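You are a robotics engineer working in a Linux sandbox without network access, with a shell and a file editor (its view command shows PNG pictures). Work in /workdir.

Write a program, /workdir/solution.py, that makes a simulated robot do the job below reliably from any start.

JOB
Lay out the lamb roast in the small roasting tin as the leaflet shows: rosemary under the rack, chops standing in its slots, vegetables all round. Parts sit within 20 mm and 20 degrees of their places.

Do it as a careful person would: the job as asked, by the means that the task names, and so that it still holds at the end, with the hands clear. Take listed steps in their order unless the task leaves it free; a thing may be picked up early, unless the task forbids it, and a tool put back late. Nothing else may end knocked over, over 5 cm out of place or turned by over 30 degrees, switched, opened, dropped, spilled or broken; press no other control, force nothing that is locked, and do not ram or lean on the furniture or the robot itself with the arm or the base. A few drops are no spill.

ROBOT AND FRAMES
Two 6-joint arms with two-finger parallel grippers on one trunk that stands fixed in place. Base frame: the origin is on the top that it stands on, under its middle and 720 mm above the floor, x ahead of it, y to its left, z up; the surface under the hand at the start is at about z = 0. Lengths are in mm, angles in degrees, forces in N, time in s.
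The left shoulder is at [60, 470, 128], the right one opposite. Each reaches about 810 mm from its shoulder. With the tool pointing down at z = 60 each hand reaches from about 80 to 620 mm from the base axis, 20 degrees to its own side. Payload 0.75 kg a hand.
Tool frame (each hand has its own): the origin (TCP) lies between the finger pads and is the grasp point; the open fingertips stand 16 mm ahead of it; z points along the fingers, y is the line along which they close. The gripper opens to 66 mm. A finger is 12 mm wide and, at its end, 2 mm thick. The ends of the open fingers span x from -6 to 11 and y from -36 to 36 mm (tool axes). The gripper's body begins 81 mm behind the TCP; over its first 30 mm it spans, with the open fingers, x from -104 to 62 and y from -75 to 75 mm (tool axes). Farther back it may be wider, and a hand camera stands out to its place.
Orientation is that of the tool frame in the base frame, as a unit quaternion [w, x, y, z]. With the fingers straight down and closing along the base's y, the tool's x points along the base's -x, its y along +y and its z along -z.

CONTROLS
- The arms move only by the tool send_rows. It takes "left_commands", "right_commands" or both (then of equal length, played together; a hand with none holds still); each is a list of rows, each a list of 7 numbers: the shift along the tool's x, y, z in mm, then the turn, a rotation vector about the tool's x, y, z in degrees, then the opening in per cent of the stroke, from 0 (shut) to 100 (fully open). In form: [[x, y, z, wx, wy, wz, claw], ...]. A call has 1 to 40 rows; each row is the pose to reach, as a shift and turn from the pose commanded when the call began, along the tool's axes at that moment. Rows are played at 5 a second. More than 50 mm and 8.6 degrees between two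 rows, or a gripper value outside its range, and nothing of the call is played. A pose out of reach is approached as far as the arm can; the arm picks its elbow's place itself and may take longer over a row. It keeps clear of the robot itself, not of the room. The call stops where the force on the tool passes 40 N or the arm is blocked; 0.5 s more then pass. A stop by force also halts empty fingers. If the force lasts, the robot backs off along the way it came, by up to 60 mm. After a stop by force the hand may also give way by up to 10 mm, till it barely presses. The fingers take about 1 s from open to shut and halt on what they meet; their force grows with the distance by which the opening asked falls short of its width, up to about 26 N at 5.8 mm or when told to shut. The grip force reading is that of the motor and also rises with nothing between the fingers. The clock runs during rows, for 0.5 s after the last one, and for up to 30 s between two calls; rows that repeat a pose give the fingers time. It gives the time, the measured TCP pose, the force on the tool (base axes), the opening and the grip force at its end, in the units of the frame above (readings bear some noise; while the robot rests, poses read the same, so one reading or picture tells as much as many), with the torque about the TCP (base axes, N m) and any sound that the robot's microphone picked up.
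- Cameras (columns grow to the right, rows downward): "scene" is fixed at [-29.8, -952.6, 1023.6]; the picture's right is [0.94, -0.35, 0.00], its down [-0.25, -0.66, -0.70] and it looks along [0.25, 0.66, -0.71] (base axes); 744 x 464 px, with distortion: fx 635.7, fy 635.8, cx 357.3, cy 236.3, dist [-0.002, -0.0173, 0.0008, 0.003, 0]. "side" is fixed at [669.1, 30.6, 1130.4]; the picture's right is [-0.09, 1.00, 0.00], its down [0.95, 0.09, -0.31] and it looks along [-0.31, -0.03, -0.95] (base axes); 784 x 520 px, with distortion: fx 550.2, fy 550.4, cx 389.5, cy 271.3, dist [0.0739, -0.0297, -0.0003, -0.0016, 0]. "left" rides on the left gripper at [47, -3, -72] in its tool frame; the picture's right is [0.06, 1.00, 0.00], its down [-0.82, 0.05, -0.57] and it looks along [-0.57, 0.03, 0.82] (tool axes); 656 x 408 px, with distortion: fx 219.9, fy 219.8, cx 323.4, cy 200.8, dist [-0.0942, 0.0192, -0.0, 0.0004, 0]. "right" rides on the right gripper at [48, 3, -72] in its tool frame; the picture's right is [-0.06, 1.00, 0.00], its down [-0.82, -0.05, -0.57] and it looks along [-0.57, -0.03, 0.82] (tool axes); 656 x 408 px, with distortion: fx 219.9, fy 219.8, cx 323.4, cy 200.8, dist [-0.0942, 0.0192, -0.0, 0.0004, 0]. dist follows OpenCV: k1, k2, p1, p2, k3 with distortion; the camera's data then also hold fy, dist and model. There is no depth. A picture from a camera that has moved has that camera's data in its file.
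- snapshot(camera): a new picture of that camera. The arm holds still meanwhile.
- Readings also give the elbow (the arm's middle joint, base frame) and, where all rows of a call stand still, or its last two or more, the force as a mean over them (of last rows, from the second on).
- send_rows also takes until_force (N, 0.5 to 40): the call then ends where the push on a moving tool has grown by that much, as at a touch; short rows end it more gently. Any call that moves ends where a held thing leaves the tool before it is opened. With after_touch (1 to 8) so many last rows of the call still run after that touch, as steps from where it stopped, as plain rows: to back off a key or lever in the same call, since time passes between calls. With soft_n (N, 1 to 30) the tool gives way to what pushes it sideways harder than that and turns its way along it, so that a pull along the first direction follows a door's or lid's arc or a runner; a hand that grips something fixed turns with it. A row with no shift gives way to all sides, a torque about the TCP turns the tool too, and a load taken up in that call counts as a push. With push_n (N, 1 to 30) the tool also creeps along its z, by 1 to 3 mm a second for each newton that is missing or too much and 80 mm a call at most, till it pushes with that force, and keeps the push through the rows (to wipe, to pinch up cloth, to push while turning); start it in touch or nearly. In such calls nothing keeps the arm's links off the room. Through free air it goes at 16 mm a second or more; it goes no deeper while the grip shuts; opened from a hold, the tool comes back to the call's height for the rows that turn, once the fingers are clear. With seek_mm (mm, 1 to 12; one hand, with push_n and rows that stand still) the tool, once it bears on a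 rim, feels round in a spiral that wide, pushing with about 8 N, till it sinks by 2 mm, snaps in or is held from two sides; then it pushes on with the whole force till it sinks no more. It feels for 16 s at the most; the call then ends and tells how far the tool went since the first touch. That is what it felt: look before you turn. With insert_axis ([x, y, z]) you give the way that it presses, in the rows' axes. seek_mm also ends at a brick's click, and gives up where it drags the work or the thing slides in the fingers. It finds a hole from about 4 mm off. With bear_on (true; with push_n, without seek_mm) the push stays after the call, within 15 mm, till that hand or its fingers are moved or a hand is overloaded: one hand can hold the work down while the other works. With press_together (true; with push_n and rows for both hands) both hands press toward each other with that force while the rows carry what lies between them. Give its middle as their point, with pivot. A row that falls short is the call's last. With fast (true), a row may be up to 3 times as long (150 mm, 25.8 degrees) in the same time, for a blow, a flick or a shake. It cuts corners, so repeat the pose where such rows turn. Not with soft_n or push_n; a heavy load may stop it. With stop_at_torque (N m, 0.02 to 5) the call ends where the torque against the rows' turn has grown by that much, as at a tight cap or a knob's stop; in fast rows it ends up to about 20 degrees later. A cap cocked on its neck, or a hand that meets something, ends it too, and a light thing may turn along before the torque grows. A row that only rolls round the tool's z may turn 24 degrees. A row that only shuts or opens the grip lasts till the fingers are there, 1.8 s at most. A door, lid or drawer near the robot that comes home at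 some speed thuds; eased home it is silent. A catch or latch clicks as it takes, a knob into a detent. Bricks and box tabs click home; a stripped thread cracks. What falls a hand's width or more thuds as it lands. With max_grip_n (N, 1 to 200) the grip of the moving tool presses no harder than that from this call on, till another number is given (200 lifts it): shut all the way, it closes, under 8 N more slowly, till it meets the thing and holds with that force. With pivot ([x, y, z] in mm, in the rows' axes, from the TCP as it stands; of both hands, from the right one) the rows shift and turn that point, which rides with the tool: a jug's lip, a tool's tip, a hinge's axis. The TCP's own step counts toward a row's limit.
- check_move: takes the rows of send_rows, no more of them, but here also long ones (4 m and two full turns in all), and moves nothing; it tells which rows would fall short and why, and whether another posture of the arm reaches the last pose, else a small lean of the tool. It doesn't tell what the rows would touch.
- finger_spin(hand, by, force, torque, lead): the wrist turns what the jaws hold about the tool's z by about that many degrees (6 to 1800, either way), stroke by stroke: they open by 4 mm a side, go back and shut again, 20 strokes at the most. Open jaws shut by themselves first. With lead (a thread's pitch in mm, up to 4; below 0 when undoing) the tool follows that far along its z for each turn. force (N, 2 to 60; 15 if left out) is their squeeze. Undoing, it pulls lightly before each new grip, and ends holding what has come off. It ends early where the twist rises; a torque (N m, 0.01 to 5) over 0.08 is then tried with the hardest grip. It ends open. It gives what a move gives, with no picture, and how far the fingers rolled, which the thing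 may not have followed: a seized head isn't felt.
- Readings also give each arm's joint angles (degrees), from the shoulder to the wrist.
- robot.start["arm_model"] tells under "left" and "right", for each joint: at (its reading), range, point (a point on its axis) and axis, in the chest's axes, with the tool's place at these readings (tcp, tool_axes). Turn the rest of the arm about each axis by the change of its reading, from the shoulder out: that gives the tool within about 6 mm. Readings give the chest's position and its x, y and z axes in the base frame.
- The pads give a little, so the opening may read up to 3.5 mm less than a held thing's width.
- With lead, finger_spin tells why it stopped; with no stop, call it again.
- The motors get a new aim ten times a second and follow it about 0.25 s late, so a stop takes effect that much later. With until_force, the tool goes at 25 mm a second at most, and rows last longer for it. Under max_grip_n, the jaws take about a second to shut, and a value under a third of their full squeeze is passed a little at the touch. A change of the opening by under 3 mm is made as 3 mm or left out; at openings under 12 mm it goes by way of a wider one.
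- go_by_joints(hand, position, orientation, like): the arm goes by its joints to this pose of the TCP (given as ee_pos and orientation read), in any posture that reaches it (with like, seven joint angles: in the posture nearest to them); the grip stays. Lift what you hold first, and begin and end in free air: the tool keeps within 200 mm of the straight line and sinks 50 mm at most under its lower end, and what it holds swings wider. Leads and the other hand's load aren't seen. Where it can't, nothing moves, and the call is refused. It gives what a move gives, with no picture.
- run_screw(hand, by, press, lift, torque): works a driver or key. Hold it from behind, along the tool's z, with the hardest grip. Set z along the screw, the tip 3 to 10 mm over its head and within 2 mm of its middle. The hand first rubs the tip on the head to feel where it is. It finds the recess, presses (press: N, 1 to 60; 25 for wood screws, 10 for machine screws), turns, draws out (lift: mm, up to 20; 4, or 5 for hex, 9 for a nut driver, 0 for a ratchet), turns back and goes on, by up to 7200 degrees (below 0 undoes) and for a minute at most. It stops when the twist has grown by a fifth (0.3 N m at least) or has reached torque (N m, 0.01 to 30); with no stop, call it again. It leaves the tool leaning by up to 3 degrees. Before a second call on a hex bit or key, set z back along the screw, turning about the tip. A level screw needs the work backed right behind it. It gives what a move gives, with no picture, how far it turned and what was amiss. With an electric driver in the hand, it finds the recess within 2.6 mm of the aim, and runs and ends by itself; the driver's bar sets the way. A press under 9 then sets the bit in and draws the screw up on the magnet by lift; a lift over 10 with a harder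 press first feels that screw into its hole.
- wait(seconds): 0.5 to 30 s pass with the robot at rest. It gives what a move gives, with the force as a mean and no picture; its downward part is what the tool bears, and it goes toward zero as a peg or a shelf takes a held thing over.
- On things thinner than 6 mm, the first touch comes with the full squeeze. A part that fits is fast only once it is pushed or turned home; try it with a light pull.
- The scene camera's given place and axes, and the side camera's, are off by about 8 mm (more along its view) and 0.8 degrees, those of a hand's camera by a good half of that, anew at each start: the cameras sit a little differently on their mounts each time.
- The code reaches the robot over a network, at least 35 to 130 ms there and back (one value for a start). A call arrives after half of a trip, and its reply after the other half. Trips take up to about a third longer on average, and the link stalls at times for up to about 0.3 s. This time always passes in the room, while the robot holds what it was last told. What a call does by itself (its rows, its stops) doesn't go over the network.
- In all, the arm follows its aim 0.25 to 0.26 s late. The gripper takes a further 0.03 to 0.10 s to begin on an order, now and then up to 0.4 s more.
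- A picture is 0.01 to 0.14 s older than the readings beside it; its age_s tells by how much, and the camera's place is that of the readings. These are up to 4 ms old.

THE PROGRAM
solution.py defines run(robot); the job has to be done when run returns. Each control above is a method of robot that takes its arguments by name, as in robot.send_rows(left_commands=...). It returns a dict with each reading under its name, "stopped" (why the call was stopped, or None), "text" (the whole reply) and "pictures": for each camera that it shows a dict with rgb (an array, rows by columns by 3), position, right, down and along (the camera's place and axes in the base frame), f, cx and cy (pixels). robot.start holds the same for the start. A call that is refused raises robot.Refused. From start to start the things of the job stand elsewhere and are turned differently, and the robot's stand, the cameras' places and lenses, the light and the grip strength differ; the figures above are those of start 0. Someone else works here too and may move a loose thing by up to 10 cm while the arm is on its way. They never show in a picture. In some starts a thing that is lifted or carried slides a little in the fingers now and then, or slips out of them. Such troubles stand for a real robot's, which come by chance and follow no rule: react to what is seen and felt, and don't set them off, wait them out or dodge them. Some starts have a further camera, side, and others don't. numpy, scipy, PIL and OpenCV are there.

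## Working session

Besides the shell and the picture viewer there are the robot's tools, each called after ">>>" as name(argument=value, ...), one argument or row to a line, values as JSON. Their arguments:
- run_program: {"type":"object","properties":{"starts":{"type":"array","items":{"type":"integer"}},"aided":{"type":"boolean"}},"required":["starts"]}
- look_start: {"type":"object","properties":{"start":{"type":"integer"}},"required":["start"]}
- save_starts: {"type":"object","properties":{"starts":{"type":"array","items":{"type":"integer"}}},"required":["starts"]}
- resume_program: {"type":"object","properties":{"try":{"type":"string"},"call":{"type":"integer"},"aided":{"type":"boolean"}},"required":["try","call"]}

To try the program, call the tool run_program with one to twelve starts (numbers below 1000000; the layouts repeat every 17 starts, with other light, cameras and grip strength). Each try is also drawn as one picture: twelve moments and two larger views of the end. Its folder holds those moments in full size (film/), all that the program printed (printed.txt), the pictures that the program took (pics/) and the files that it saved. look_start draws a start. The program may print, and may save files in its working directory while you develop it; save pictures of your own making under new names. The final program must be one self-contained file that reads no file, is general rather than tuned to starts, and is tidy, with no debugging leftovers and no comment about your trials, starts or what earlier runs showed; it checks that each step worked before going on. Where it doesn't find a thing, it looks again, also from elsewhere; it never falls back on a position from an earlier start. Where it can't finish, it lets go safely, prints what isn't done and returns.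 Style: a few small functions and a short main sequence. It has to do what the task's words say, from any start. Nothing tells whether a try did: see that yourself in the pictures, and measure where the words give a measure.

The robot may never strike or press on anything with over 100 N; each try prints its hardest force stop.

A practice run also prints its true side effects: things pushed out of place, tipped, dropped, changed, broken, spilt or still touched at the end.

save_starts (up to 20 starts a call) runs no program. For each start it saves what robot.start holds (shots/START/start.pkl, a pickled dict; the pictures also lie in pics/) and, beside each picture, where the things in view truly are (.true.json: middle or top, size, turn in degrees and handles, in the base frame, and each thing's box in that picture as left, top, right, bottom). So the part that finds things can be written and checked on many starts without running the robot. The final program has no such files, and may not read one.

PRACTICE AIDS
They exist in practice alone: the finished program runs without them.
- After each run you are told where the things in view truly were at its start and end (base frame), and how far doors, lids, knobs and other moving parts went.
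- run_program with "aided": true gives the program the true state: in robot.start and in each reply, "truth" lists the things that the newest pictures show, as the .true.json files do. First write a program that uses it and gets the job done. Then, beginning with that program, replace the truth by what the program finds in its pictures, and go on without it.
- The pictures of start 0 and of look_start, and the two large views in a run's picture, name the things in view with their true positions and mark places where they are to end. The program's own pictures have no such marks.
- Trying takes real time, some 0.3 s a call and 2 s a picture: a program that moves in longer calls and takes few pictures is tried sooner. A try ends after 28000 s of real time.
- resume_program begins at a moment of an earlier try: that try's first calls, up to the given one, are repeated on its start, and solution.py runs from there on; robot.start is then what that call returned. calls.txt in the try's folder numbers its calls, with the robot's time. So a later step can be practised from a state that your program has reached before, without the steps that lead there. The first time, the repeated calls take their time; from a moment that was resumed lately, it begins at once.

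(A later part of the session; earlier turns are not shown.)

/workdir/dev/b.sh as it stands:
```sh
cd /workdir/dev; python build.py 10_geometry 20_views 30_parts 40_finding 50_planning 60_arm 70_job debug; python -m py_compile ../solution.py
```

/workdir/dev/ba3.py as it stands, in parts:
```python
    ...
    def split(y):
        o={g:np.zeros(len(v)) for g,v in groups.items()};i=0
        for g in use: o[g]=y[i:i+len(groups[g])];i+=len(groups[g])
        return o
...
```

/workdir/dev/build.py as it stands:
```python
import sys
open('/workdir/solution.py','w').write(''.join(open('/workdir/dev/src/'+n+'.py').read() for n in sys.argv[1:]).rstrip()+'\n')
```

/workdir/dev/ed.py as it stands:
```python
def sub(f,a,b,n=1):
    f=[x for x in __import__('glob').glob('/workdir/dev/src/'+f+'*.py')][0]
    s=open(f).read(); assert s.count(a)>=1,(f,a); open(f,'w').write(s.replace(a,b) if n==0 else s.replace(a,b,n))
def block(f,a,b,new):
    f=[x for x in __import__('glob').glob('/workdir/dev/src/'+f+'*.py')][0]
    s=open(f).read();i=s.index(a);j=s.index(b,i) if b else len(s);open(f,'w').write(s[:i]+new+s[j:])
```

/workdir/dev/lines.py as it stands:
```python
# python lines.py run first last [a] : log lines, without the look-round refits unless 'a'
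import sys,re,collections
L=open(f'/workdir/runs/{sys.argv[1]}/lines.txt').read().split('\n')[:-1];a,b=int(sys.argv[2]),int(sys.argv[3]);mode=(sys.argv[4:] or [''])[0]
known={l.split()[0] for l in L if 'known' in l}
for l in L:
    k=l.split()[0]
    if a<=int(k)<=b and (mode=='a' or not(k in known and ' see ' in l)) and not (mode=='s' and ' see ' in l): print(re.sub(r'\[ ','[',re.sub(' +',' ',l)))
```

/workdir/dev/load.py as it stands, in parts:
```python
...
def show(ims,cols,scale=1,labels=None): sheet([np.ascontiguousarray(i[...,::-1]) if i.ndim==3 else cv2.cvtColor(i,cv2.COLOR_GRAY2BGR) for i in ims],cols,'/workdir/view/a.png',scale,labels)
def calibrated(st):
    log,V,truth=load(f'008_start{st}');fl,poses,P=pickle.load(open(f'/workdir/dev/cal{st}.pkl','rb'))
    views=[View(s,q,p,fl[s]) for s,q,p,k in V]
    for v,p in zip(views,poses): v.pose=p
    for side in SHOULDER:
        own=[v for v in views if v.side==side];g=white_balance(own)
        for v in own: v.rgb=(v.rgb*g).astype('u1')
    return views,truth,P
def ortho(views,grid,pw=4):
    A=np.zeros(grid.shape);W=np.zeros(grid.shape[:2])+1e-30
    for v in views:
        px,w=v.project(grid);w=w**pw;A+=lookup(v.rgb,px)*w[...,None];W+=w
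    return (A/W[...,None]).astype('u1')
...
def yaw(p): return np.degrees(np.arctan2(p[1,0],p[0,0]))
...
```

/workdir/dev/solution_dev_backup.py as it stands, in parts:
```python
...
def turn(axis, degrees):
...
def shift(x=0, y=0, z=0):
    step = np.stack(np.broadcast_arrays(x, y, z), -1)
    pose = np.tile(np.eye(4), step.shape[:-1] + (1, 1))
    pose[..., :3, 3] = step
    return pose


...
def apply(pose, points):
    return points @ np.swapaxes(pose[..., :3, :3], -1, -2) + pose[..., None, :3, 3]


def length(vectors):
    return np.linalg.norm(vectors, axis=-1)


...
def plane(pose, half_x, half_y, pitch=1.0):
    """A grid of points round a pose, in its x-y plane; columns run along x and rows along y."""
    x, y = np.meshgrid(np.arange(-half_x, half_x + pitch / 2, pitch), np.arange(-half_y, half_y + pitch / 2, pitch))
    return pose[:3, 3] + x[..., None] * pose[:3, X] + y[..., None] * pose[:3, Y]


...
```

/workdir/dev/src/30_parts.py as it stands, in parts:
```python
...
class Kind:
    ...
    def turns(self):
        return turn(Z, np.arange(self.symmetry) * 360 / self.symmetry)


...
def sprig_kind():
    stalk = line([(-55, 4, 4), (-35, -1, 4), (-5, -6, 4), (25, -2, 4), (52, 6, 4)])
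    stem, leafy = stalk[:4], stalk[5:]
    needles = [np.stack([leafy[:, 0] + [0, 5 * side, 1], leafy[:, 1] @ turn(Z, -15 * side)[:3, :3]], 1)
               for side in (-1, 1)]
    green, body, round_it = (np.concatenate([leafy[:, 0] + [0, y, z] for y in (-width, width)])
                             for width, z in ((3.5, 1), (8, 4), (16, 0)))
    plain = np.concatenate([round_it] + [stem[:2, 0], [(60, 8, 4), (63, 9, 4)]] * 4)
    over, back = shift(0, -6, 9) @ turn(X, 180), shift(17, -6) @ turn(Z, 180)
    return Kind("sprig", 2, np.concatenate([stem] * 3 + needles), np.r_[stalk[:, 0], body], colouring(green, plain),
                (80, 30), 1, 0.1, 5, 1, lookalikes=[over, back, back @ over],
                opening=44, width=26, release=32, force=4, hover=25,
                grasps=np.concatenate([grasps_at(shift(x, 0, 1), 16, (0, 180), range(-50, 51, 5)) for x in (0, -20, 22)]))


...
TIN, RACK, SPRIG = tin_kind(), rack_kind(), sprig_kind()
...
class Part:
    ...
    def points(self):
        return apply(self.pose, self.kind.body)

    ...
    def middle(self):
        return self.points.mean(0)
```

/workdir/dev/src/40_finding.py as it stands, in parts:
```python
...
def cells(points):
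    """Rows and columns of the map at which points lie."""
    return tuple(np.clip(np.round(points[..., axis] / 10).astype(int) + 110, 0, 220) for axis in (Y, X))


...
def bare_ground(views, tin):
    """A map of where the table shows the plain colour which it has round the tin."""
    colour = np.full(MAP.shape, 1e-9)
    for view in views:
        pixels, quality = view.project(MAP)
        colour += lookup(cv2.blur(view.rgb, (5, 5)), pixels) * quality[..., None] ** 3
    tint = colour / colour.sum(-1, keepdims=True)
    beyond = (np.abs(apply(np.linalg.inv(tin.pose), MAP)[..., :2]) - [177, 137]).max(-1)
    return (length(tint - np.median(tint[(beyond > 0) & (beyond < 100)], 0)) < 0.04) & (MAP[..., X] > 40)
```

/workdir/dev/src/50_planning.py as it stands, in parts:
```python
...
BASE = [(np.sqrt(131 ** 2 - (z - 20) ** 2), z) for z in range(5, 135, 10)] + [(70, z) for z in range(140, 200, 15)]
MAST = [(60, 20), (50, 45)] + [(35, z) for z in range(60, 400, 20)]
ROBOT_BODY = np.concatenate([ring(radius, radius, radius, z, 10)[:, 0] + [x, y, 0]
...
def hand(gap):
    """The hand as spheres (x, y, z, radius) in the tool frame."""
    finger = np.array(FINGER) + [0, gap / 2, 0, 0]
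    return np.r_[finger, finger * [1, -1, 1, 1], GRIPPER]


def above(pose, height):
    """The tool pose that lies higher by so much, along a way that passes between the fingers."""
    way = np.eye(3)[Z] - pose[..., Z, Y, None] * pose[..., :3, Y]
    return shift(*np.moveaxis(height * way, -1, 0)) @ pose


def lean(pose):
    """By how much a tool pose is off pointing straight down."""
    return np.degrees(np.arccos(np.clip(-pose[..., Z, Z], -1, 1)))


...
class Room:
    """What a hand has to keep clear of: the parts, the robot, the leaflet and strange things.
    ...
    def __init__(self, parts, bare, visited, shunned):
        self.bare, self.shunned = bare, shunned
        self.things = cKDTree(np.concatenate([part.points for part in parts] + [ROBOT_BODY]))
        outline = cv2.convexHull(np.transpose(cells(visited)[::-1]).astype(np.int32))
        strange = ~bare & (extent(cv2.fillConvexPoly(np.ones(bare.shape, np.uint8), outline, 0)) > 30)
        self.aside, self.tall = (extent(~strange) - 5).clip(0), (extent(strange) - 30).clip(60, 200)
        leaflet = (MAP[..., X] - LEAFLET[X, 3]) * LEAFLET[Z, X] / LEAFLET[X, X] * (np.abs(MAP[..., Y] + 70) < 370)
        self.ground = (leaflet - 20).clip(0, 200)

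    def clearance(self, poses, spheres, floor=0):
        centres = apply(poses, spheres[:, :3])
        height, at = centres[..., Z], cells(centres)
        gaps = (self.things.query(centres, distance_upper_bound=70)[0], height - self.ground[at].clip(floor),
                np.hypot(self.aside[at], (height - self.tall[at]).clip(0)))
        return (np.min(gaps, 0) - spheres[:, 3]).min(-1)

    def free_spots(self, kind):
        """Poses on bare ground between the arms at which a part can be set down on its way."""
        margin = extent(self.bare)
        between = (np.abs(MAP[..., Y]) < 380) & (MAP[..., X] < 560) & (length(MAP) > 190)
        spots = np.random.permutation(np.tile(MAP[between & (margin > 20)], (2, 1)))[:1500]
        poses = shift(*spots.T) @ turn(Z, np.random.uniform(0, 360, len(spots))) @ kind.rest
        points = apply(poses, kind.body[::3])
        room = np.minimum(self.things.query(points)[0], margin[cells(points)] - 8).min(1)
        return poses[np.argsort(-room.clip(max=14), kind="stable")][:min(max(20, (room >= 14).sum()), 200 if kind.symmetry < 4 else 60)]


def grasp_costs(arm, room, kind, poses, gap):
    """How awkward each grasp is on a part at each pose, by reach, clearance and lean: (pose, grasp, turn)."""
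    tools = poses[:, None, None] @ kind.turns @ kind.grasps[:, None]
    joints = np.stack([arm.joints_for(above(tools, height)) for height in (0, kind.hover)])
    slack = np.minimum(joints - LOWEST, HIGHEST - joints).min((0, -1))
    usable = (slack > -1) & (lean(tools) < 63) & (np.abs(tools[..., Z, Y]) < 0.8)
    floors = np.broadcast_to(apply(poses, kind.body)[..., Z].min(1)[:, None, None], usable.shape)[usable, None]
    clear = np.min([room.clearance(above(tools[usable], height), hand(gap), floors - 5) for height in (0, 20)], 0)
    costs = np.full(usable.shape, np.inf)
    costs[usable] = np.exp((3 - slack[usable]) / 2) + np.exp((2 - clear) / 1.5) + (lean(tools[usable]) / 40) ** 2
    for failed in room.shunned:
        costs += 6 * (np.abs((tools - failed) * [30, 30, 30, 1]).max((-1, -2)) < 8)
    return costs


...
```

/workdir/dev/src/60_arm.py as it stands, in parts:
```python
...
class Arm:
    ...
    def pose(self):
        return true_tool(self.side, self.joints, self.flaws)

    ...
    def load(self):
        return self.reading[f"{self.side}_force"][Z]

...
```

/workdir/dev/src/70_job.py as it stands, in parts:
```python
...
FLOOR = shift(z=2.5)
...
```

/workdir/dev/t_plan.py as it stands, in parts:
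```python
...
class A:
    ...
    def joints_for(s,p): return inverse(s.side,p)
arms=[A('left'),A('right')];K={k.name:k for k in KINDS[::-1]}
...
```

```bash
cd /workdir/dev; cat > t_hard.py <<'E'
exec(open('t_plan.py').read().split('for st in')[0])
for st,name in [a.split(':') for a in sys.argv[1:]]:
    st=int(st);parts=[Part(K[n],p,b) for n,p,b in pickle.load(open(f'parts{st}.pkl','rb'))];views,truth,P=calibrated(st);tin=parts[0]
    bare=bare_ground(views,tin);seen=np.concatenate([p.points for p in parts]);R=[]
    for part in [p for p in parts if p.kind.name==name]:
        room=Room([p for p in parts if p is not part and (p.kind.name!=name)],bare,seen,[]);k=part.kind
        c=np.array([grasp_costs(a,room,k,part.pose[None],k.opening)[0] for a in arms]);a,g,t=np.unravel_index(c.argmin(),c.shape)
        T=part.pose@k.turns[t]@k.grasps[g];q=arms[a].joints_for(T);S=hand(k.opening);fl=part.points[:,2].min()-5
        cl=[room.clearance(T,s[None],fl) for s in S]
        R.append((c.min(),f"{st} {name} {part.middle.round()} yaw {yaw(part.pose):.0f} cost {c.min():.1f} arm {a} lean {lean(T):.0f} q {q.round()} qh {arms[a].joints_for(above(T,k.hover)).round()} clear {min(cl):.1f} {S[np.argmin(cl)]} z {T[:3,2]} y {T[:3,1]}"))
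    print(max(R)[1])
E
python t_hard.py 7:rack 7:sprig 10:sprig 14:sprig 15:sprig 8:sprig 12:sprig 1:sprig 16:pepper 6:pepper 15:chop 9:chop 13:onion
```

```text
7 rack [601. 179.  29.] yaw 26 cost 1.2 arm 0 lean 20 q [ 24.  49.  50.  14.  66. -44.] qh [ 24.  48.  46.  13.  72. -43.] clear 2.1 [ 0. 26. 15.  1.] z [ 0.15 -0.31 -0.94] y [0.9  0.43 0.  ]
7 sprig [ 533. -224.   10.] yaw 83 cost 9.4 arm 1 lean 20 q [ 35.  60.  34. -15. 100. -49.] qh [ 35.  60.  30. -15. 104. -50.] clear -1.3 [ 10.  34. -25.   8.] z [-0.04 -0.34 -0.94] y [-0.99  0.11  0.  ]
10 sprig [ 78. 259.   8.] yaw 61 cost 7.8 arm 0 lean 20 q [ 66. -22. 160.  30.  33. -77.] qh [ 66. -28. 157.  25.  41. -70.] clear 0.2 [ 7. 23. 15.  1.] z [-0.16 -0.3  -0.94] y [ 0.88 -0.48  0.  ]
14 sprig [551. 460.   4.] yaw -47 cost 13.6 arm 0 lean 0 q [ -1.  32.  86.  -0.  63. 132.] qh [ -1.  29.  84.  -0.  66. 132.] clear -1.9 [ 0. 23. 15.  1.] z [-0.  0. -1.] y [-0.73 -0.69  0.  ]
15 sprig [581. 138.   7.] yaw 158 cost 1.4 arm 0 lean 5 q [33. 58. 36. -1. 81. 11.] qh [33. 57. 32. -1. 86. 11.] clear 1.5 [ 7. 23. 15.  1.] z [ 0.08 -0.03 -1.  ] y [0.38 0.93 0.  ]
8 sprig [379. 100.   6.] yaw -163 cost 2.1 arm 0 lean 0 q [49. 35. 80. -0. 66. 65.] qh [49. 33. 78. -0. 69. 65.] clear 0.9 [ 0. 23. 15.  1.] z [ 0.  0. -1.] y [-0.29  0.96  0.  ]
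12 sprig [528.  22.   7.] yaw -119 cost 6.3 arm 1 lean 20 q [ 44.  62.  30.   6.  69. -18.] qh [ 44.  62.  25.   6.  74. -17.] clear -0.6 [ 7. 23. 15.  1.] z [ 0.17  0.3  -0.94] y [-0.87  0.49  0.  ]
1 sprig [527.  22.   7.] yaw 76 cost 6.2 arm 1 lean 20 q [ 42.  62.  31.  12.  71. 143.] qh [ 42.  62.  26.  12.  76. 144.] clear -0.6 [-17. -39. -48.  10.] z [ 0.08  0.33 -0.94] y [ 0.97 -0.24  0.  ]
16 pepper [ 198. -485.   18.] yaw 12 cost 12.2 arm 1 lean 27 q [ -4.  -4. 144.  -2.  67. -19.] qh [ -5. -10. 141.  -2.  76. -20.] clear -1.7 [ 7.  36.5  0.   4.5] z [-0.45 -0.   -0.89] y [-0.25  0.96  0.12]
6 pepper [ 171. -311.   10.] yaw 31 cost 0.5 arm 1 lean 1 q [ 55. -14. 150.   0.  44. -22.] qh [ 55. -21. 146.   0.  53. -22.] clear 3.1 [ 7. 33. 15.  1.] z [ 0.    0.01 -1.  ] y [-0.97  0.23 -0.  ]
15 chop [158. 301.  23.] yaw 91 cost 0.1 arm 0 lean 10 q [ 51. -17. 150.  -4.  56. -15.] qh [ 51. -23. 147.  -3.  66. -16.] clear 6.8 [  0. -18.  15.   1.] z [-0.06  0.16 -0.98] y [0.93 0.36 0.  ]
9 chop [210. 444.  22.] yaw 91 cost 3.5 arm 0 lean 40 q [ 25.  -1. 147. -29.  68. -25.] qh [ 25.  -8. 145. -28.  76. -30.] clear 0.6 [ 10. -29. -25.   8.] z [-0.23  0.6  -0.77] y [0.93 0.36 0.  ]
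13 onion [ 280. -532.   10.] yaw 5 cost 0.6 arm 1 lean 2 q [-14.  -7. 143.  -2.  45. -48.] qh [-14. -13. 140.  -2.  54. -48.] clear 2.7 [ 0. 33. 15.  1.] z [-0.02 -0.02 -1.  ] y [-0.58  0.82 -0.01]
```

```bash
cd /workdir/dev; cat > t.py <<'E'
exec(open('t_plan.py').read().split('for st in')[0])
st=7;parts=[Part(K[n],p,b) for n,p,b in pickle.load(open(f'parts{st}.pkl','rb'))];views,truth,P=calibrated(st);tin=parts[0]
bare=bare_ground(views,tin);seen=np.concatenate([p.points for p in parts]);part=[p for p in parts if p.kind is RACK][0]
room=Room([p for p in parts if p is not part],bare,seen,[])
print(tin.pose[:3,3],yaw(tin.pose))
for a in arms:
    print(grasp_costs(a,room,RACK,part.pose[None],50)[0].T);print(grasp_costs(a,room,RACK,(tin.pose@FLOOR)[None],44)[0].T)
S=room.free_spots(RACK);print(len(S),S[:5,:3,3])
out=[]
for st in (7,14,15,10):
    parts=[Part(K[n],p,b) for n,p,b in pickle.load(open(f'parts{st}.pkl','rb'))];views,truth,P=calibrated(st);tin=parts[0]
    bare=bare_ground(views,tin);seen=np.concatenate([p.points for p in parts]);room=Room(parts,bare,seen,[])
    g=plane(shift(330),380,750,2);im=ortho(views,g);a=room.aside[cells(g)]==0;im[a]=im[a]//2+np.array([127,0,0],'u1')
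    out.append(np.ascontiguousarray(im.transpose(1,0,2)[::-1,::-1]))
show(out,2,1)
E
python t.py
```

```text
[ 351.24 -130.34    0.16] 94.75268666461473
[[     inf      inf      inf      inf      inf      inf      inf      inf      inf      inf      inf     1.51     2.85     2.58     2.25     1.94     1.72   326.18 54255.69]
 [    2.79     3.22     3.76     4.31     4.72     1.19     1.5       inf      inf      inf      inf      inf      inf      inf      inf      inf      inf      inf      inf]]
[[inf inf inf inf inf inf inf inf inf inf inf inf inf inf inf inf inf inf inf]
 [inf inf inf inf inf inf inf inf inf inf inf inf inf inf inf inf inf inf inf]]
[[inf inf inf inf inf inf inf inf inf inf inf inf inf inf inf inf inf inf inf]
 [inf inf inf inf inf inf inf inf inf inf inf inf inf inf inf inf inf inf inf]]
[[1.46 1.02 0.77 0.56 0.39 0.25 0.14 0.06 0.02 0.   0.02 0.06 0.14 0.25 0.39 0.56 0.77 1.   9.13]
 [1.27 1.   0.77 0.56 0.39 0.25 0.14 0.06 0.02 0.   0.02 0.06 0.14 0.25 0.39 0.56 0.77 1.02 9.5 ]]
20 [[130. 190.   0.]
 [120. 150.   0.]
 [130. 150.   0.]
 [140. 230.   0.]
 [130. 250.   0.]]
```

View /workdir/view/a.png

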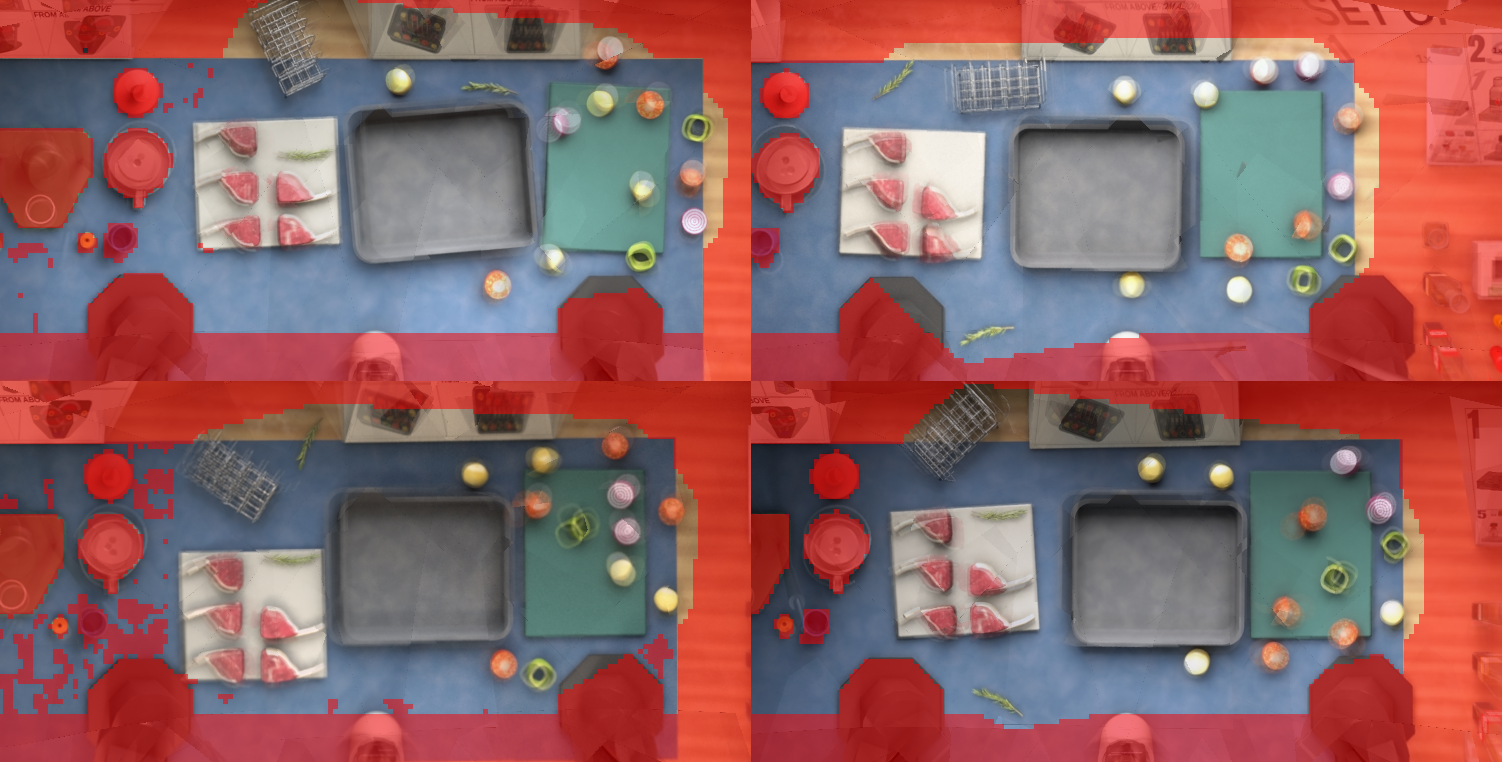

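```bash
cd /workdir/dev; cat > e.py <<'E'
from ed import *
sub('40','''    return (length(tint - np.median(tint[(beyond > 0) & (beyond < 100)], 0)) < 0.04) & (MAP[..., X] > 40)
''','''    plain = np.median(tint[(beyond > 0) & (beyond < 100)], 0)
    for _ in range(4):
        bare = (length(tint - plain) < 0.04) & (MAP[..., X] > 40)
        nearby = ndimage.gaussian_filter(tint * bare[..., None], (8, 8, 0)) + 1e-3 * plain
        plain = nearby / nearby.sum(-1, keepdims=True)
    return bare
''')
block('50','        between = (','def grasp_costs','''        spots = MAP[(np.abs(MAP[..., Y]) < 380) & (MAP[..., X] < 560) & (length(MAP) > 110) & (margin > 20)]
        spots = spots[np.random.randint(len(spots), size=6000)]
        poses = shift(*spots.T) @ turn(Z, np.random.uniform(0, 360, len(spots))) @ kind.rest
        points = apply(poses, kind.body[::4])
        leeway = np.minimum(self.things.query(points, distance_upper_bound=20)[0], margin[cells(points)] - 6)
        leeway = leeway.min(1).clip(max=14)
        count = np.clip((leeway == 14).sum(), 40, 200 if kind.symmetry < 4 else 60)
        return poses[np.argsort(-leeway, kind="stable")[:count]]


''')
sub('50','(leaflet - 20).clip(0, 200)','(leaflet - 20).clip(-20, 200)')
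sub('50','MAST = [(60, 20), (50, 45)] + [(35, z)','MAST = [(60, 20), (55, 45)] + [(50, z)')
sub('30','np.r_[stalk[:, 0], body]','np.r_[stalk[:, 0] * [1, 1, 0], body]')
E
python e.py; python t.py | tail -6; (python t_plan.py 7 1 8 10 > c1.txt 2>&1 & python t_plan.py 12 14 15 16 > c2.txt 2>&1; wait); cat c1.txt c2.txt
```

```text
 [1.27 1.   0.77 0.56 0.39 0.25 0.14 0.06 0.02 0.   0.02 0.06 0.14 0.25 0.39 0.56 0.77 1.02 9.5 ]]
145 [[110. 150.   0.]
 [140. 120.   0.]
 [150. 200.   0.]
 [130.  10.   0.]
 [120. 110.   0.]]
7 spL spR12 raLR chLR chR(v30)R chRR chL11LR chL11LR poR poR poR poR toR toR toR toR peR peRR onR onR 67s
1 spL spR4 raL chLR chLL chLL chLL chL11LR poR poR poR poR toR toR toR toR peR peR onR onR 52s
8 spL spL raL chLR chR(v50)R chLR chL11LR chL11LR poR poR poR poR toR toR toR toR peR peR onR onR 50s
10 spL spL12L raL chLR chLR chLR chL11LR chL11LL poR poR poR poR toR toR toR toR peR peR onR onR 64s
12 spL spR5(v28) raL chLR chLR chLR chL11LL chL11LL poR poR poR poR toR toR toR toR peR peRR onRL onR 73s
14 spL spL raL chLL chLL chLL chL11LL chL11LL poL poL poR poR toR toRL toR toR peRR peRL onRL onR 92s
15 spL spLR raL chRR chLR chRR chLR chL11LR poR poR poR poR toR toR toR toR peR peR onR onR 62s
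16 spL spL raL chLR chLR chL11LL chL11LL chL11LL poR poR poR poR toR toR toR toR peR peR18R onRL onR 55s
```

View /workdir/view/a.png

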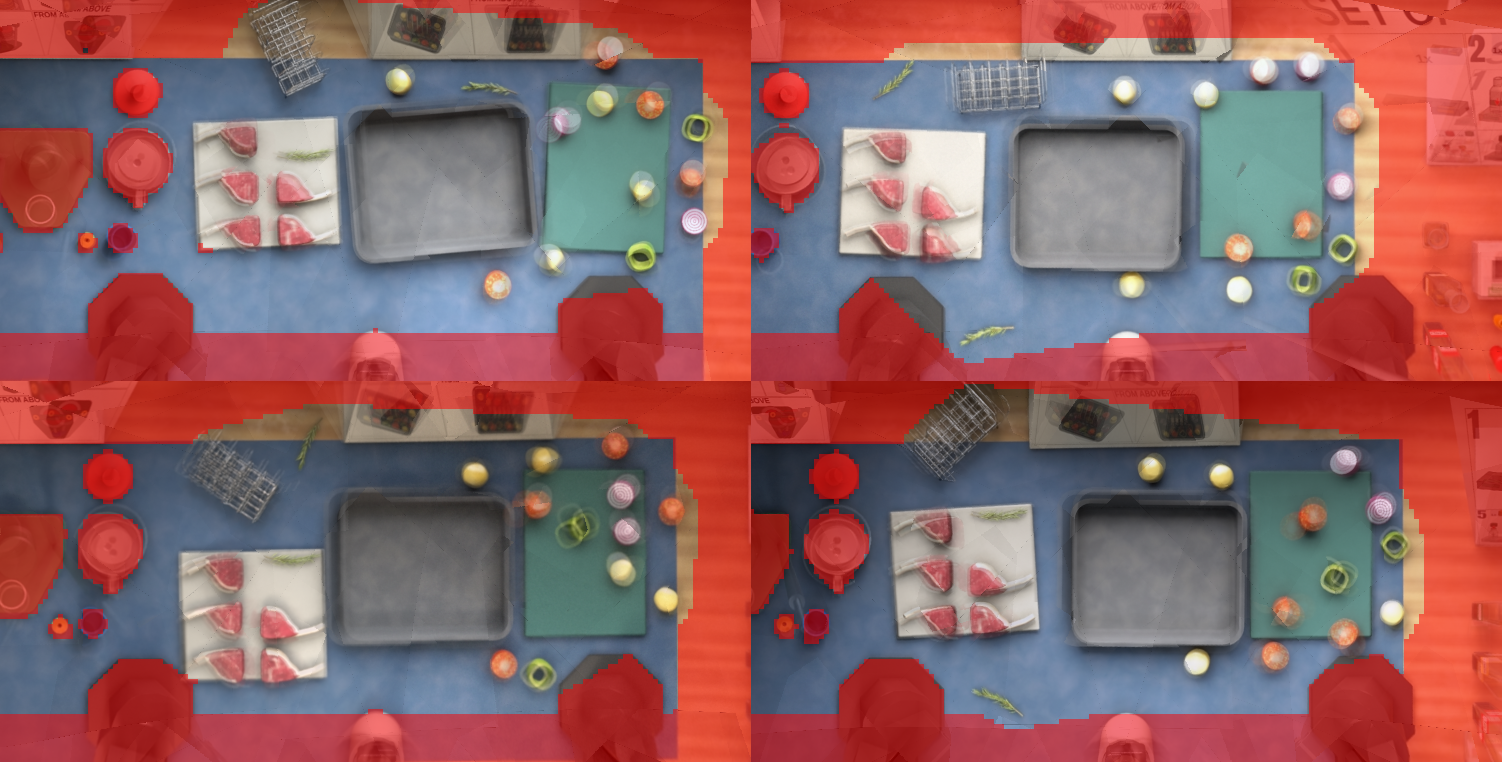

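```bash
cd /workdir/dev; sh b.sh; cat t_find.py | head -30; mkdir -p bak; cp -r src bak/src_017
```

```text
exec(open('load.py').read())
NM={'tin':'tin','rack':'rack','chop':'chop','sprig':'sprig','potato':'potato','tomato':'tomato'}
for st in sys.argv[1:]:
    views,truth,P=calibrated(st);t0=time.time();DBG2.clear();parts=find_parts(views);out=f'{st} t{time.time()-t0:.0f}';E=[]
    for kind in KINDS:
        got=[p for p in parts if p.kind is kind];rest=[p.belief for p in DBG2 if p.kind is kind and p not in parts and all(length(p.middle-q.middle)>35 for q in got)]
        out+=f' {kind.name[:3]} {min([p.belief for p in got]+[9]):.2f}/{max(rest+[0]):.2f}'+('' if len(got)==kind.count else '!!')
    out+='\n   '
    for t in truth:
        kind=[k for k in KINDS if k.name in t['name'].replace('roasting','').replace('chop rack','rack').split()][0];c={TIN:22.5,RACK:29,CHOP:58,SPRIG:4.5,POTATO:12,TOMATO:14}[kind]
        p=min((p for p in parts if p.kind is kind),key=lambda p:length(p.middle-t['centre']),default=parts[0]);e=apply(p.pose,np.array([[0,0,c]]))[0]-t['centre']
        if kind is not CHOP: E.append(e)
        y=(yaw(p.pose)-t['yaw']+(90 if kind in(TIN,RACK) else 180))%(180 if kind in(TIN,RACK) else 360)-(90 if kind in(TIN,RACK) else 180)
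        if kind in(TIN,RACK,SPRIG): out+=f' {kind.name}{e.round().astype(int)}{y:.0f}'
        elif kind.convex and (abs(tilt(p.pose)-t['tilt'])>12 or length(e)>20): out+=f' ?{kind.name}{e.round().astype(int)} tilt {tilt(p.pose):.0f}/{t["tilt"]}'
    print(out,'med',np.median(E,0),flush=True)
    pickle.dump([(p.kind.name,p.pose,p.belief) for p in parts],open(f'parts{st}.pkl','wb'))
    M={}
    for p in parts:
      if p.kind.symmetry==24:
        q=[v.project(p.points[None])[1].mean() for v in views];vs=[views[k] for k in np.argsort(q)[::-1][:6] if q[k]>.03]
        for k in (ONION,POTATO,TOMATO):
            e,c,s=sum(C.weight*C.judge(p.kind,p.pose[None],.7) for C in [Closeup(v,k,p.middle,42) for v in vs]);M.setdefault((p.kind.name[0],k.name[0]),[]).append(float(c[0]/s[0]))
    print('     ',' '.join(f'{a}{b} {min(v) if a==b else max(v):.2f}' for (a,b),v in M.items()))
```

>>> run_program(
  starts=[51,55,58,59,61,66],
  aided=true,
)

```text
start 51: the program ran to its end; ended at 2379 s after 1379 calls; force stops 0; side effects: none; picture: runs/017_start51/film.png
truly, at the start (base frame, mm): small roasting tin middle [254.0, 62.0, 23.0], turned 0.0 degrees; long rosemary sprig middle [533.0, 291.0, 5.0], turned -33.0 degrees; long rosemary sprig middle [511.0, 57.0, 5.0], turned -77.0 degrees; wire chop rack middle [588.0, 428.0, 29.0], turned 168.0 degrees; lamb chop middle [231.0, 502.0, 23.0], turned -13.0 degrees; lamb chop middle [321.0, 505.0, 23.0], turned -15.0 degrees; lamb chop middle [407.0, 503.0, 23.0], turned -12.0 degrees; lamb chop middle [230.0, 352.0, 23.0], turned 167.0 degrees; lamb chop middle [307.0, 351.0, 23.0], turned 164.0 degrees; potato round middle [433.0, -231.0, 24.0], turned -164.0 degrees; potato round middle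 [333.0, -192.0, 24.0], turned -52.0 degrees; potato round middle [588.0, -310.0, 12.0], turned -166.0 degrees; potato round middle [499.0, -442.0, 12.0], turned -177.0 degrees; tomato half middle [301.0, -270.0, 26.0], turned -93.0 degrees; tomato half middle [262.0, -353.0, 26.0], turned 82.0 degrees; tomato half middle [171.0, -325.0, 14.0], turned 4.0 degrees
truly, at the end (base frame, mm): small roasting tin middle [254.0, 62.0, 23.0], turned 0.0 degrees; long rosemary sprig middle [257.0, 83.0, 9.0], turned -177.0 degrees; long rosemary sprig middle [255.0, 49.0, 9.0], turned -179.0 degrees; wire chop rack middle [255.0, 60.0, 33.0], turned -180.0 degrees; lamb chop middle [319.0, 62.0, 82.0], turned -180.0 degrees; lamb chop middle [285.0, 62.0, 82.0], turned -180.0 degrees; lamb chop middle [254.0, 63.0, 82.0], turned -179.0 degrees; lamb chop middle [225.0, 61.0, 82.0], turned 178.0 degrees; lamb chop middle [194.0, 61.0, 82.0], turned -180.0 degrees; potato round middle [133.0, 163.0, 16.0], turned -21.0 degrees; potato round middle [375.0, -17.0, 16.0], turned 113.0 degrees; potato round middle [125.0, 130.0, 28.0], turned -33.0 degrees; potato round middle [376.0, 142.0, 16.0], turned -62.0 degrees; tomato half middle [301.0, -270.0, 26.0], turned -93.0 degrees; tomato half middle [262.0, -353.0, 26.0], turned 82.0 degrees; tomato half middle [171.0, -325.0, 14.0], turned 4.0 degrees
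the potato did not get down to its place
the potato did not get down to its place
the potato did not get down to its place
the tin is not where it was
the potato did not get down to its place
the potato did not get down to its place
the potato did not get down to its place
the potato did not get down to its place
the potato did not get down to its place
the potato did not get down to its place
the potato did not get down to its place
the potato did not get down to its place
the potato is not where it was
open: ['potato', 'tomato', 'tomato', 'tomato', 'tomato', 'pepper', 'pepper', 'onion', 'onion']
calls 1380 cpu 339

start 55: the program ran to its end; ended at 1480 s after 920 calls; force stops 0; side effects: none; picture: runs/017_start55/film.png
truly, at the start (base frame, mm): small roasting tin middle [337.0, 73.0, 23.0], turned -91.0 degrees; long rosemary sprig middle [386.0, 368.0, 17.0], turned -84.0 degrees; long rosemary sprig middle [440.0, 374.0, 17.0], turned -84.0 degrees; wire chop rack middle [556.0, 376.0, 29.0], turned 102.0 degrees; lamb chop middle [229.0, 503.0, 23.0], turned -7.0 degrees; lamb chop middle [318.0, 515.0, 23.0], turned -9.0 degrees; lamb chop middle [404.0, 522.0, 23.0], turned -6.0 degrees; lamb chop middle [243.0, 354.0, 23.0], turned 173.0 degrees; lamb chop middle [320.0, 361.0, 23.0], turned 170.0 degrees; potato round middle [150.0, 111.0, 12.0], turned -101.0 degrees; potato round middle [399.0, -292.0, 24.0], turned 52.0 degrees; potato round middle [520.0, 65.0, 12.0], turned 149.0 degrees; potato round middle [527.0, -64.0, 12.0], turned -148.0 degrees; tomato half middle [139.0, 7.0, 14.0], turned -22.0 degrees; tomato half middle [574.0, -386.0, 14.0], turned -47.0 degrees; tomato half middle [318.0, -448.0, 14.0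], turned -74.0 degrees
truly, at the end (base frame, mm): small roasting tin middle [342.0, 73.0, 23.0], turned -90.0 degrees; long rosemary sprig middle [313.0, 74.0, 9.0], turned -88.0 degrees; wire chop rack middle [338.0, 70.0, 33.0], turned 87.0 degrees; lamb chop middle [335.0, 70.0, 82.0], turned -91.0 degrees; lamb chop middle [339.0, 102.0, 82.0], turned -92.0 degrees; lamb chop middle [337.0, 132.0, 82.0], turned -92.0 degrees; lamb chop middle [340.0, 7.0, 82.0], turned -93.0 degrees; lamb chop middle [345.0, 37.0, 82.0], turned -92.0 degrees; potato round middle [261.0, 195.0, 16.0], turned 109.0 degrees; potato round middle [260.0, -51.0, 16.0], turned 98.0 degrees; potato round middle [422.0, 198.0, 16.0], turned -153.0 degrees; potato round middle [422.0, -50.0, 16.0], turned 129.0 degrees; tomato half middle [259.0, 137.0, 18.0], turned 170.0 degrees; tomato half middle [261.0, 11.0, 18.0], turned -45.0 degrees; tomato half middle [421.0, 134.0, 18.0], turned 164.0 degrees; tomato half middle [416.0, 10.0, 18.0], turned -79.0 degrees
open: []
calls 921 cpu 221

start 58: the program ran to its end; ended at 2168 s after 1088 calls; force stops 0; side effects: none; picture: runs/017_start58/film.png
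truly, at the start (base frame, mm): small roasting tin middle [353.0, -130.0, 23.0], turned -85.0 degrees; long rosemary sprig middle [399.0, 143.0, 17.0], turned -88.0 degrees; long rosemary sprig middle [534.0, -229.0, 5.0], turned 84.0 degrees; wire chop rack middle [602.0, 180.0, 29.0], turned 25.0 degrees; lamb chop middle [251.0, 289.0, 23.0], turned -11.0 degrees; lamb chop middle [341.0, 294.0, 23.0], turned -13.0 degrees; lamb chop middle [427.0, 296.0, 23.0], turned -10.0 degrees; lamb chop middle [255.0, 138.0, 23.0], turned 169.0 degrees; lamb chop middle [332.0, 141.0, 23.0], turned 166.0 degrees; potato round middle [200.0, -359.0, 19.0], turned 110.0 degrees; potato round middle [331.0, -533.0, 24.0], turned 93.0 degrees; potato round middle [508.0, -458.0, 24.0], turned 101.0 degrees; potato round middle [544.0, -51.0, 12.0], turned -88.0 degrees; tomato half middle [154.0, -241.0, 14.0], turned -3.0 degrees; tomato half middle [358.0, -631.0, 14.0], turned 31.0 degrees; tomato half middle [507.0, -550.0, 26.0], turned -147.0 degrees
truly, at the end (base frame, mm): small roasting tin middle [353.0, -130.0, 23.0], turned -85.0 degrees; long rosemary sprig middle [334.0, -131.0, 9.0], turned -88.0 degrees; long rosemary sprig middle [369.0, -127.0, 9.0], turned -86.0 degrees; wire chop rack middle [355.0, -130.0, 33.0], turned -85.0 degrees; lamb chop middle [347.0, -69.0, 82.0], turned -82.0 degrees; lamb chop middle [352.0, -128.0, 82.0], turned -86.0 degrees; lamb chop middle [348.0, -98.0, 82.0], turned -86.0 degrees; lamb chop middle [357.0, -162.0, 82.0], turned -85.0 degrees; lamb chop middle [360.0, -189.0, 82.0], turned -85.0 degrees; potato round middle [442.0, -245.0, 16.0], turned -143.0 degrees; potato round middle [423.0, 0.0, 16.0], turned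 -76.0 degrees; potato round middle [261.0, -15.0, 16.0], turned -56.0 degrees; potato round middle [285.0, -259.0, 16.0], turned -154.0 degrees; tomato half middle [154.0, -241.0, 14.0], turned -3.0 degrees; tomato half middle [358.0, -631.0, 14.0], turned 31.0 degrees; tomato half middle [267.0, -76.0, 18.0], turned -162.0 degrees
the rack is not where it was
the chop did not get down to its place
the chop did not get down to its place
the fingers did not close on the chop
the tin is not where it was
the chop is not where it was
the tomato did not get down to its place
the chop is not where it was
the chop is not where it was
the chop is not where it was
the chop is not where it was
the chop did not get down to its place
the chop is not where it was
open: ['chop', 'tomato', 'tomato', 'tomato', 'pepper', 'pepper', 'onion', 'onion']
calls 1089 cpu 484

start 59: the program ran to its end; ended at 1709 s after 984 calls; force stops 0; side effects: none; picture: runs/017_start59/film.png
truly, at the start (base frame, mm): small roasting tin middle [383.0, -82.0, 23.0], turned -3.0 degrees; long rosemary sprig middle [417.0, 198.0, 17.0], turned -174.0 degrees; long rosemary sprig middle [379.0, 103.0, 5.0], turned -162.0 degrees; wire chop rack middle [552.0, 277.0, 29.0], turned 109.0 degrees; lamb chop middle [217.0, 403.0, 23.0], turned -11.0 degrees; lamb chop middle [307.0, 408.0, 23.0], turned -13.0 degrees; lamb chop middle [393.0, 409.0, 23.0], turned -10.0 degrees; lamb chop middle [221.0, 252.0, 23.0], turned 169.0 degrees; lamb chop middle [298.0, 254.0, 23.0], turned 166.0 degrees; potato round middle [133.0, -331.0, 12.0], turned 97.0 degrees; potato round middle [286.0, -376.0, 24.0], turned 83.0 degrees; potato round middle [556.0, -360.0, 12.0], turned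 -13.0 degrees; potato round middle [564.0, -506.0, 12.0], turned 134.0 degrees; tomato half middle [134.0, -201.0, 14.0], turned 66.0 degrees; tomato half middle [226.0, -282.0, 26.0], turned -113.0 degrees; tomato half middle [227.0, -464.0, 26.0], turned 2.0 degrees
truly, at the end (base frame, mm): small roasting tin middle [383.0, -81.0, 23.0], turned -3.0 degrees; long rosemary sprig middle [384.0, -68.0, 9.0], turned -3.0 degrees; long rosemary sprig middle [383.0, -107.0, 9.0], turned 2.0 degrees; wire chop rack middle [384.0, -80.0, 33.0], turned -3.0 degrees; lamb chop middle [325.0, -75.0, 82.0], turned -4.0 degrees; lamb chop middle [447.0, -84.0, 82.0], turned -3.0 degrees; lamb chop middle [351.0, -80.0, 82.0], turned -3.0 degrees; lamb chop middle [414.0, -82.0, 82.0], turned -3.0 degrees; lamb chop middle [384.0, -81.0, 82.0], turned -3.0 degrees; potato round middle [509.0, -7.0, 16.0], turned -145.0 degrees; potato round middle [262.0, 6.0, 16.0], turned -39.0 degrees; potato round middle [257.0, -154.0, 16.0], turned 110.0 degrees; potato round middle [502.0, -169.0, 16.0], turned 143.0 degrees; tomato half middle [440.0, -164.0, 18.0], turned -48.0 degrees; tomato half middle [326.0, 3.0, 18.0], turned -107.0 degrees; tomato half middle [450.0, -3.0, 18.0], turned -154.0 degrees
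open: ['chop', 'chop']
calls 985 cpu 264

start 61: the program ran to its end; ended at 1497 s after 925 calls; force stops 0; side effects: none; picture: runs/017_start61/film.png
truly, at the start (base frame, mm): small roasting tin middle [336.0, -57.0, 23.0], turned -91.0 degrees; long rosemary sprig middle [77.0, 253.0, 5.0], turned 63.0 degrees; long rosemary sprig middle [445.0, 251.0, 17.0], turned -87.0 degrees; wire chop rack middle [598.0, 338.0, 29.0], turned -48.0 degrees; lamb chop middle [241.0, 392.0, 23.0], turned -10.0 degrees; lamb chop middle [331.0, 399.0, 23.0], turned -12.0 degrees; lamb chop middle [417.0, 401.0, 23.0], turned -9.0 degrees; lamb chop middle [247.0, 242.0, 23.0], turned 170.0 degrees; lamb chop middle [324.0, 245.0, 23.0], turned 167.0 degrees; potato round middle [157.0, -145.0, 12.0], turned 152.0 degrees; potato round middle [517.0, -193.0, 12.0], turned 91.0 degrees; potato round middle [532.0, -55.0, 12.0], turned 71.0 degrees; potato round middle [247.0, -534.0, 12.0], turned -100.0 degrees; tomato half middle [266.0, -312.0, 26.0], turned -162.0 degrees; tomato half middle [209.0, -449.0, 26.0], turned -34.0 degrees; tomato half middle [172.0, -292.0, 14.0], turned -26.0 degrees
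truly, at the end (base frame, mm): small roasting tin middle [336.0, -57.0, 23.0], turned -91.0 degrees; long rosemary sprig middle [352.0, -58.0, 9.0], turned -91.0 degrees; long rosemary sprig middle [322.0, -56.0, 9.0], turned -90.0 degrees; wire chop rack middle [334.0, -61.0, 33.0], turned -91.0 degrees; lamb chop middle [337.0, -27.0, 82.0], turned -92.0 degrees; lamb chop middle [333.0, -59.0, 82.0], turned -93.0 degrees; lamb chop middle [335.0, 2.0, 82.0], turned -93.0 degrees; lamb chop middle [331.0, -94.0, 82.0], turned -93.0 degrees; lamb chop middle [331.0, -125.0, 82.0], turned -93.0 degrees; potato round middle [418.0, 65.0, 16.0], turned 33.0 degrees; potato round middle [256.0, 68.0, 16.0], turned -147.0 degrees; potato round middle [415.0, -182.0, 16.0], turned -12.0 degrees; potato round middle [254.0, -179.0, 16.0], turned 5.0 degrees; tomato half middle [417.0, 3.0, 18.0], turned -43.0 degrees; tomato half middle [416.0, -117.0, 18.0], turned -9.0 degrees; tomato half middle [254.0, -118.0, 18.0], turned 59.0 degrees
the tomato did not get down to its place
open: []
calls 926 cpu 193

start 66: the program ran to its end; ended at 1975 s after 931 calls; force stops 0; side effects: none; picture: runs/017_start66/film.png
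truly, at the start (base frame, mm): small roasting tin middle [340.0, -90.0, 23.0], turned -90.0 degrees; long rosemary sprig middle [589.0, 130.0, 5.0], turned 156.0 degrees; long rosemary sprig middle [355.0, 168.0, 17.0], turned -89.0 degrees; wire chop rack middle [509.0, 278.0, 29.0], turned -124.0 degrees; lamb chop middle [158.0, 318.0, 23.0], turned -12.0 degrees; lamb chop middle [248.0, 321.0, 23.0], turned -14.0 degrees; lamb chop middle [334.0, 320.0, 23.0], turned -11.0 degrees; lamb chop middle [157.0, 168.0, 23.0], turned 168.0 degrees; lamb chop middle [234.0, 167.0, 23.0], turned 165.0 degrees; potato round middle [328.0, -492.0, 24.0], turned -87.0 degrees; potato round middle [270.0, -583.0, 12.0], turned -61.0 degrees; potato round middle [518.0, -202.0, 12.0], turned -25.0 degrees; potato round middle [543.0, -336.0, 19.0], turned 119.0 degrees; tomato half middle [455.0, -318.0, 26.0], turned -84.0 degrees; tomato half middle [153.0, -254.0, 14.0], turned 70.0 degrees; tomato half middle [452.0, -593.0, 14.0], turned 67.0 degrees
truly, at the end (base frame, mm): small roasting tin middle [341.0, -90.0, 23.0], turned -90.0 degrees; long rosemary sprig middle [356.0, -89.0, 9.0], turned -91.0 degrees; long rosemary sprig middle [319.0, -89.0, 9.0], turned -89.0 degrees; wire chop rack middle [339.0, -92.0, 33.0], turned -91.0 degrees; lamb chop middle [336.0, -29.0, 82.0], turned -92.0 degrees; lamb chop middle [337.0, -59.0, 82.0], turned -92.0 degrees; lamb chop middle [337.0, -122.0, 82.0], turned -89.0 degrees; lamb chop middle [341.0, -153.0, 82.0], turned -90.0 degrees; lamb chop middle [340.0, -90.0, 82.0], turned -89.0 degrees; potato round middle [259.0, -213.0, 16.0], turned 100.0 degrees; potato round middle [419.0, -215.0, 16.0], turned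 7.0 degrees; potato round middle [260.0, 30.0, 16.0], turned 94.0 degrees; potato round middle [423.0, 33.0, 16.0], turned -180.0 degrees; tomato half middle [260.0, -31.0, 18.0], turned -165.0 degrees; tomato half middle [153.0, -254.0, 14.0], turned 70.0 degrees; tomato half middle [453.0, -593.0, 14.0], turned 62.0 degrees
the left arm was stopped in row 5 (left hand): the held thing left the tool; the commanded
the tin is not where it was
the chop is not where it was
the chop is not where it was
the chop is not where it was
the chop is not where it was
the chop is not where it was
the chop is not where it was
the chop is not where it was
the chop is not where it was
the fingers did not close on the chop
the chop is not where it was
the chop is not where it was
open: ['chop', 'chop', 'tomato', 'tomato', 'tomato', 'pepper', 'pepper', 'onion', 'onion']
calls 932 cpu 503
```

```bash
cd /workdir/dev; python lines.py 017_start51 560 760 | cut -c1-150 | head -70
```

```text
562 down 3.5 [-0.4 -0.1 -0.6] [-0.2 0. 0.1]
563 gap 44.3 7.2
566 see tin 0.70 [-1. -1.2 -1.5 -0.8] at [255.6 66. 0. ]
567 gap 44.3
576 down 11.4 [2.4 -0.9 1.3] [0.6 -0.2 0.1]
580 see tin 0.76 [-0.2 0.3 0.7 -0.1] at [254.8 64.5 2.2]
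580 see potato 0.67 [0.9 -0. 3.8 2.1] at [374.9 148. 7.9]
580 potato right 0.2 [338. -188.5 27.1] -> [378.1 -12.9 4.1] lean 10 10
583 see potato 0.72 [-0.2 -1.1 1.8 -1.3] at [337.9 -189.7 16.9]
585 see potato 0.72 [1. 0.5 -1.1 3.2] at [338.8 -189.2 15.8]
593 down 4.1 [-0.5 -0.1 0.4] [-0.3 -0.3 -0.1]
594 gap 44.8 7.9
597 see tin 0.70 [0.1 0.9 0.6 0.2] at [254.5 63.9 2.1]
598 gap 44.8
607 down 7.3 [1.4 1. 0.5] [-0.7 -0. 0.1]
611 see tin 0.74 [-0.3 1.6 -0.1 0.3] at [254.9 63.2 1.4]
611 see potato 0.67 [-2.9 -2.3 -1. -0.3] at [381.5 -11.3 3.1]
611 potato right 1.0 [438.7 -225.1 26.5] -> [136.1 142.6 4.1] lean 10 10
613 see potato 0.68 [-13.1 -4.4 -2.4 -1.8] at [425.6 -229.4 12.2]
615 see potato 0.30 [0.1 0.4 0.1 -1.6] at [425.7 -229.1 12.2]
623 down 3.3 [0.6 0.8 1.4] [-0.1 -0.1 0. ]
624 gap 43.7 7.2
627 see tin 0.71 [-3.1 1. -0.7 0.7] at [257.7 63.9 0.9]
628 gap 43.7
638 down 4.0 [0.8 1.3 -2. ] [0.3 -0.4 0.3]
642 see tin 0.70 [0.9 0.9 -0.6 0.7] at [253.8 63.9 1. ]
642 see potato 0.61 [9.9 -7. 2.1 -4.9] at [133.9 154.5 6.1]
642 potato right 1.0 [594.4 -301.6 13.9] -> [136.1 142.6 4.1] lean 10 10
644 see potato 0.72 [3.3 0.8 2.2 1.6] at [597.7 -300.8 4.1]
646 see potato 0.66 [-2.7 -0.4 -0.8 5. ] at [595. -301.3 3.3]
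654 down 2.9 [0.4 -1.8 -0.6] [0.4 0.1 -0.3]
655 gap 44.4 7.3
658 see tin 0.70 [-3.5 0.8 -0.7 0.7] at [258.1 64. 0.9]
659 gap 44.4
666 down 5.6 [0.5 -1.4 0.9] [-0.2 0.2 -0.1]
668 SETBACK the potato did not get down to its place
679 known ti ch ch ch ch ch pe pe on on to to to to po po sp sp ra
726 known ti ch ch ch ch ch pe pe on on to to to to po po sp sp ra
```

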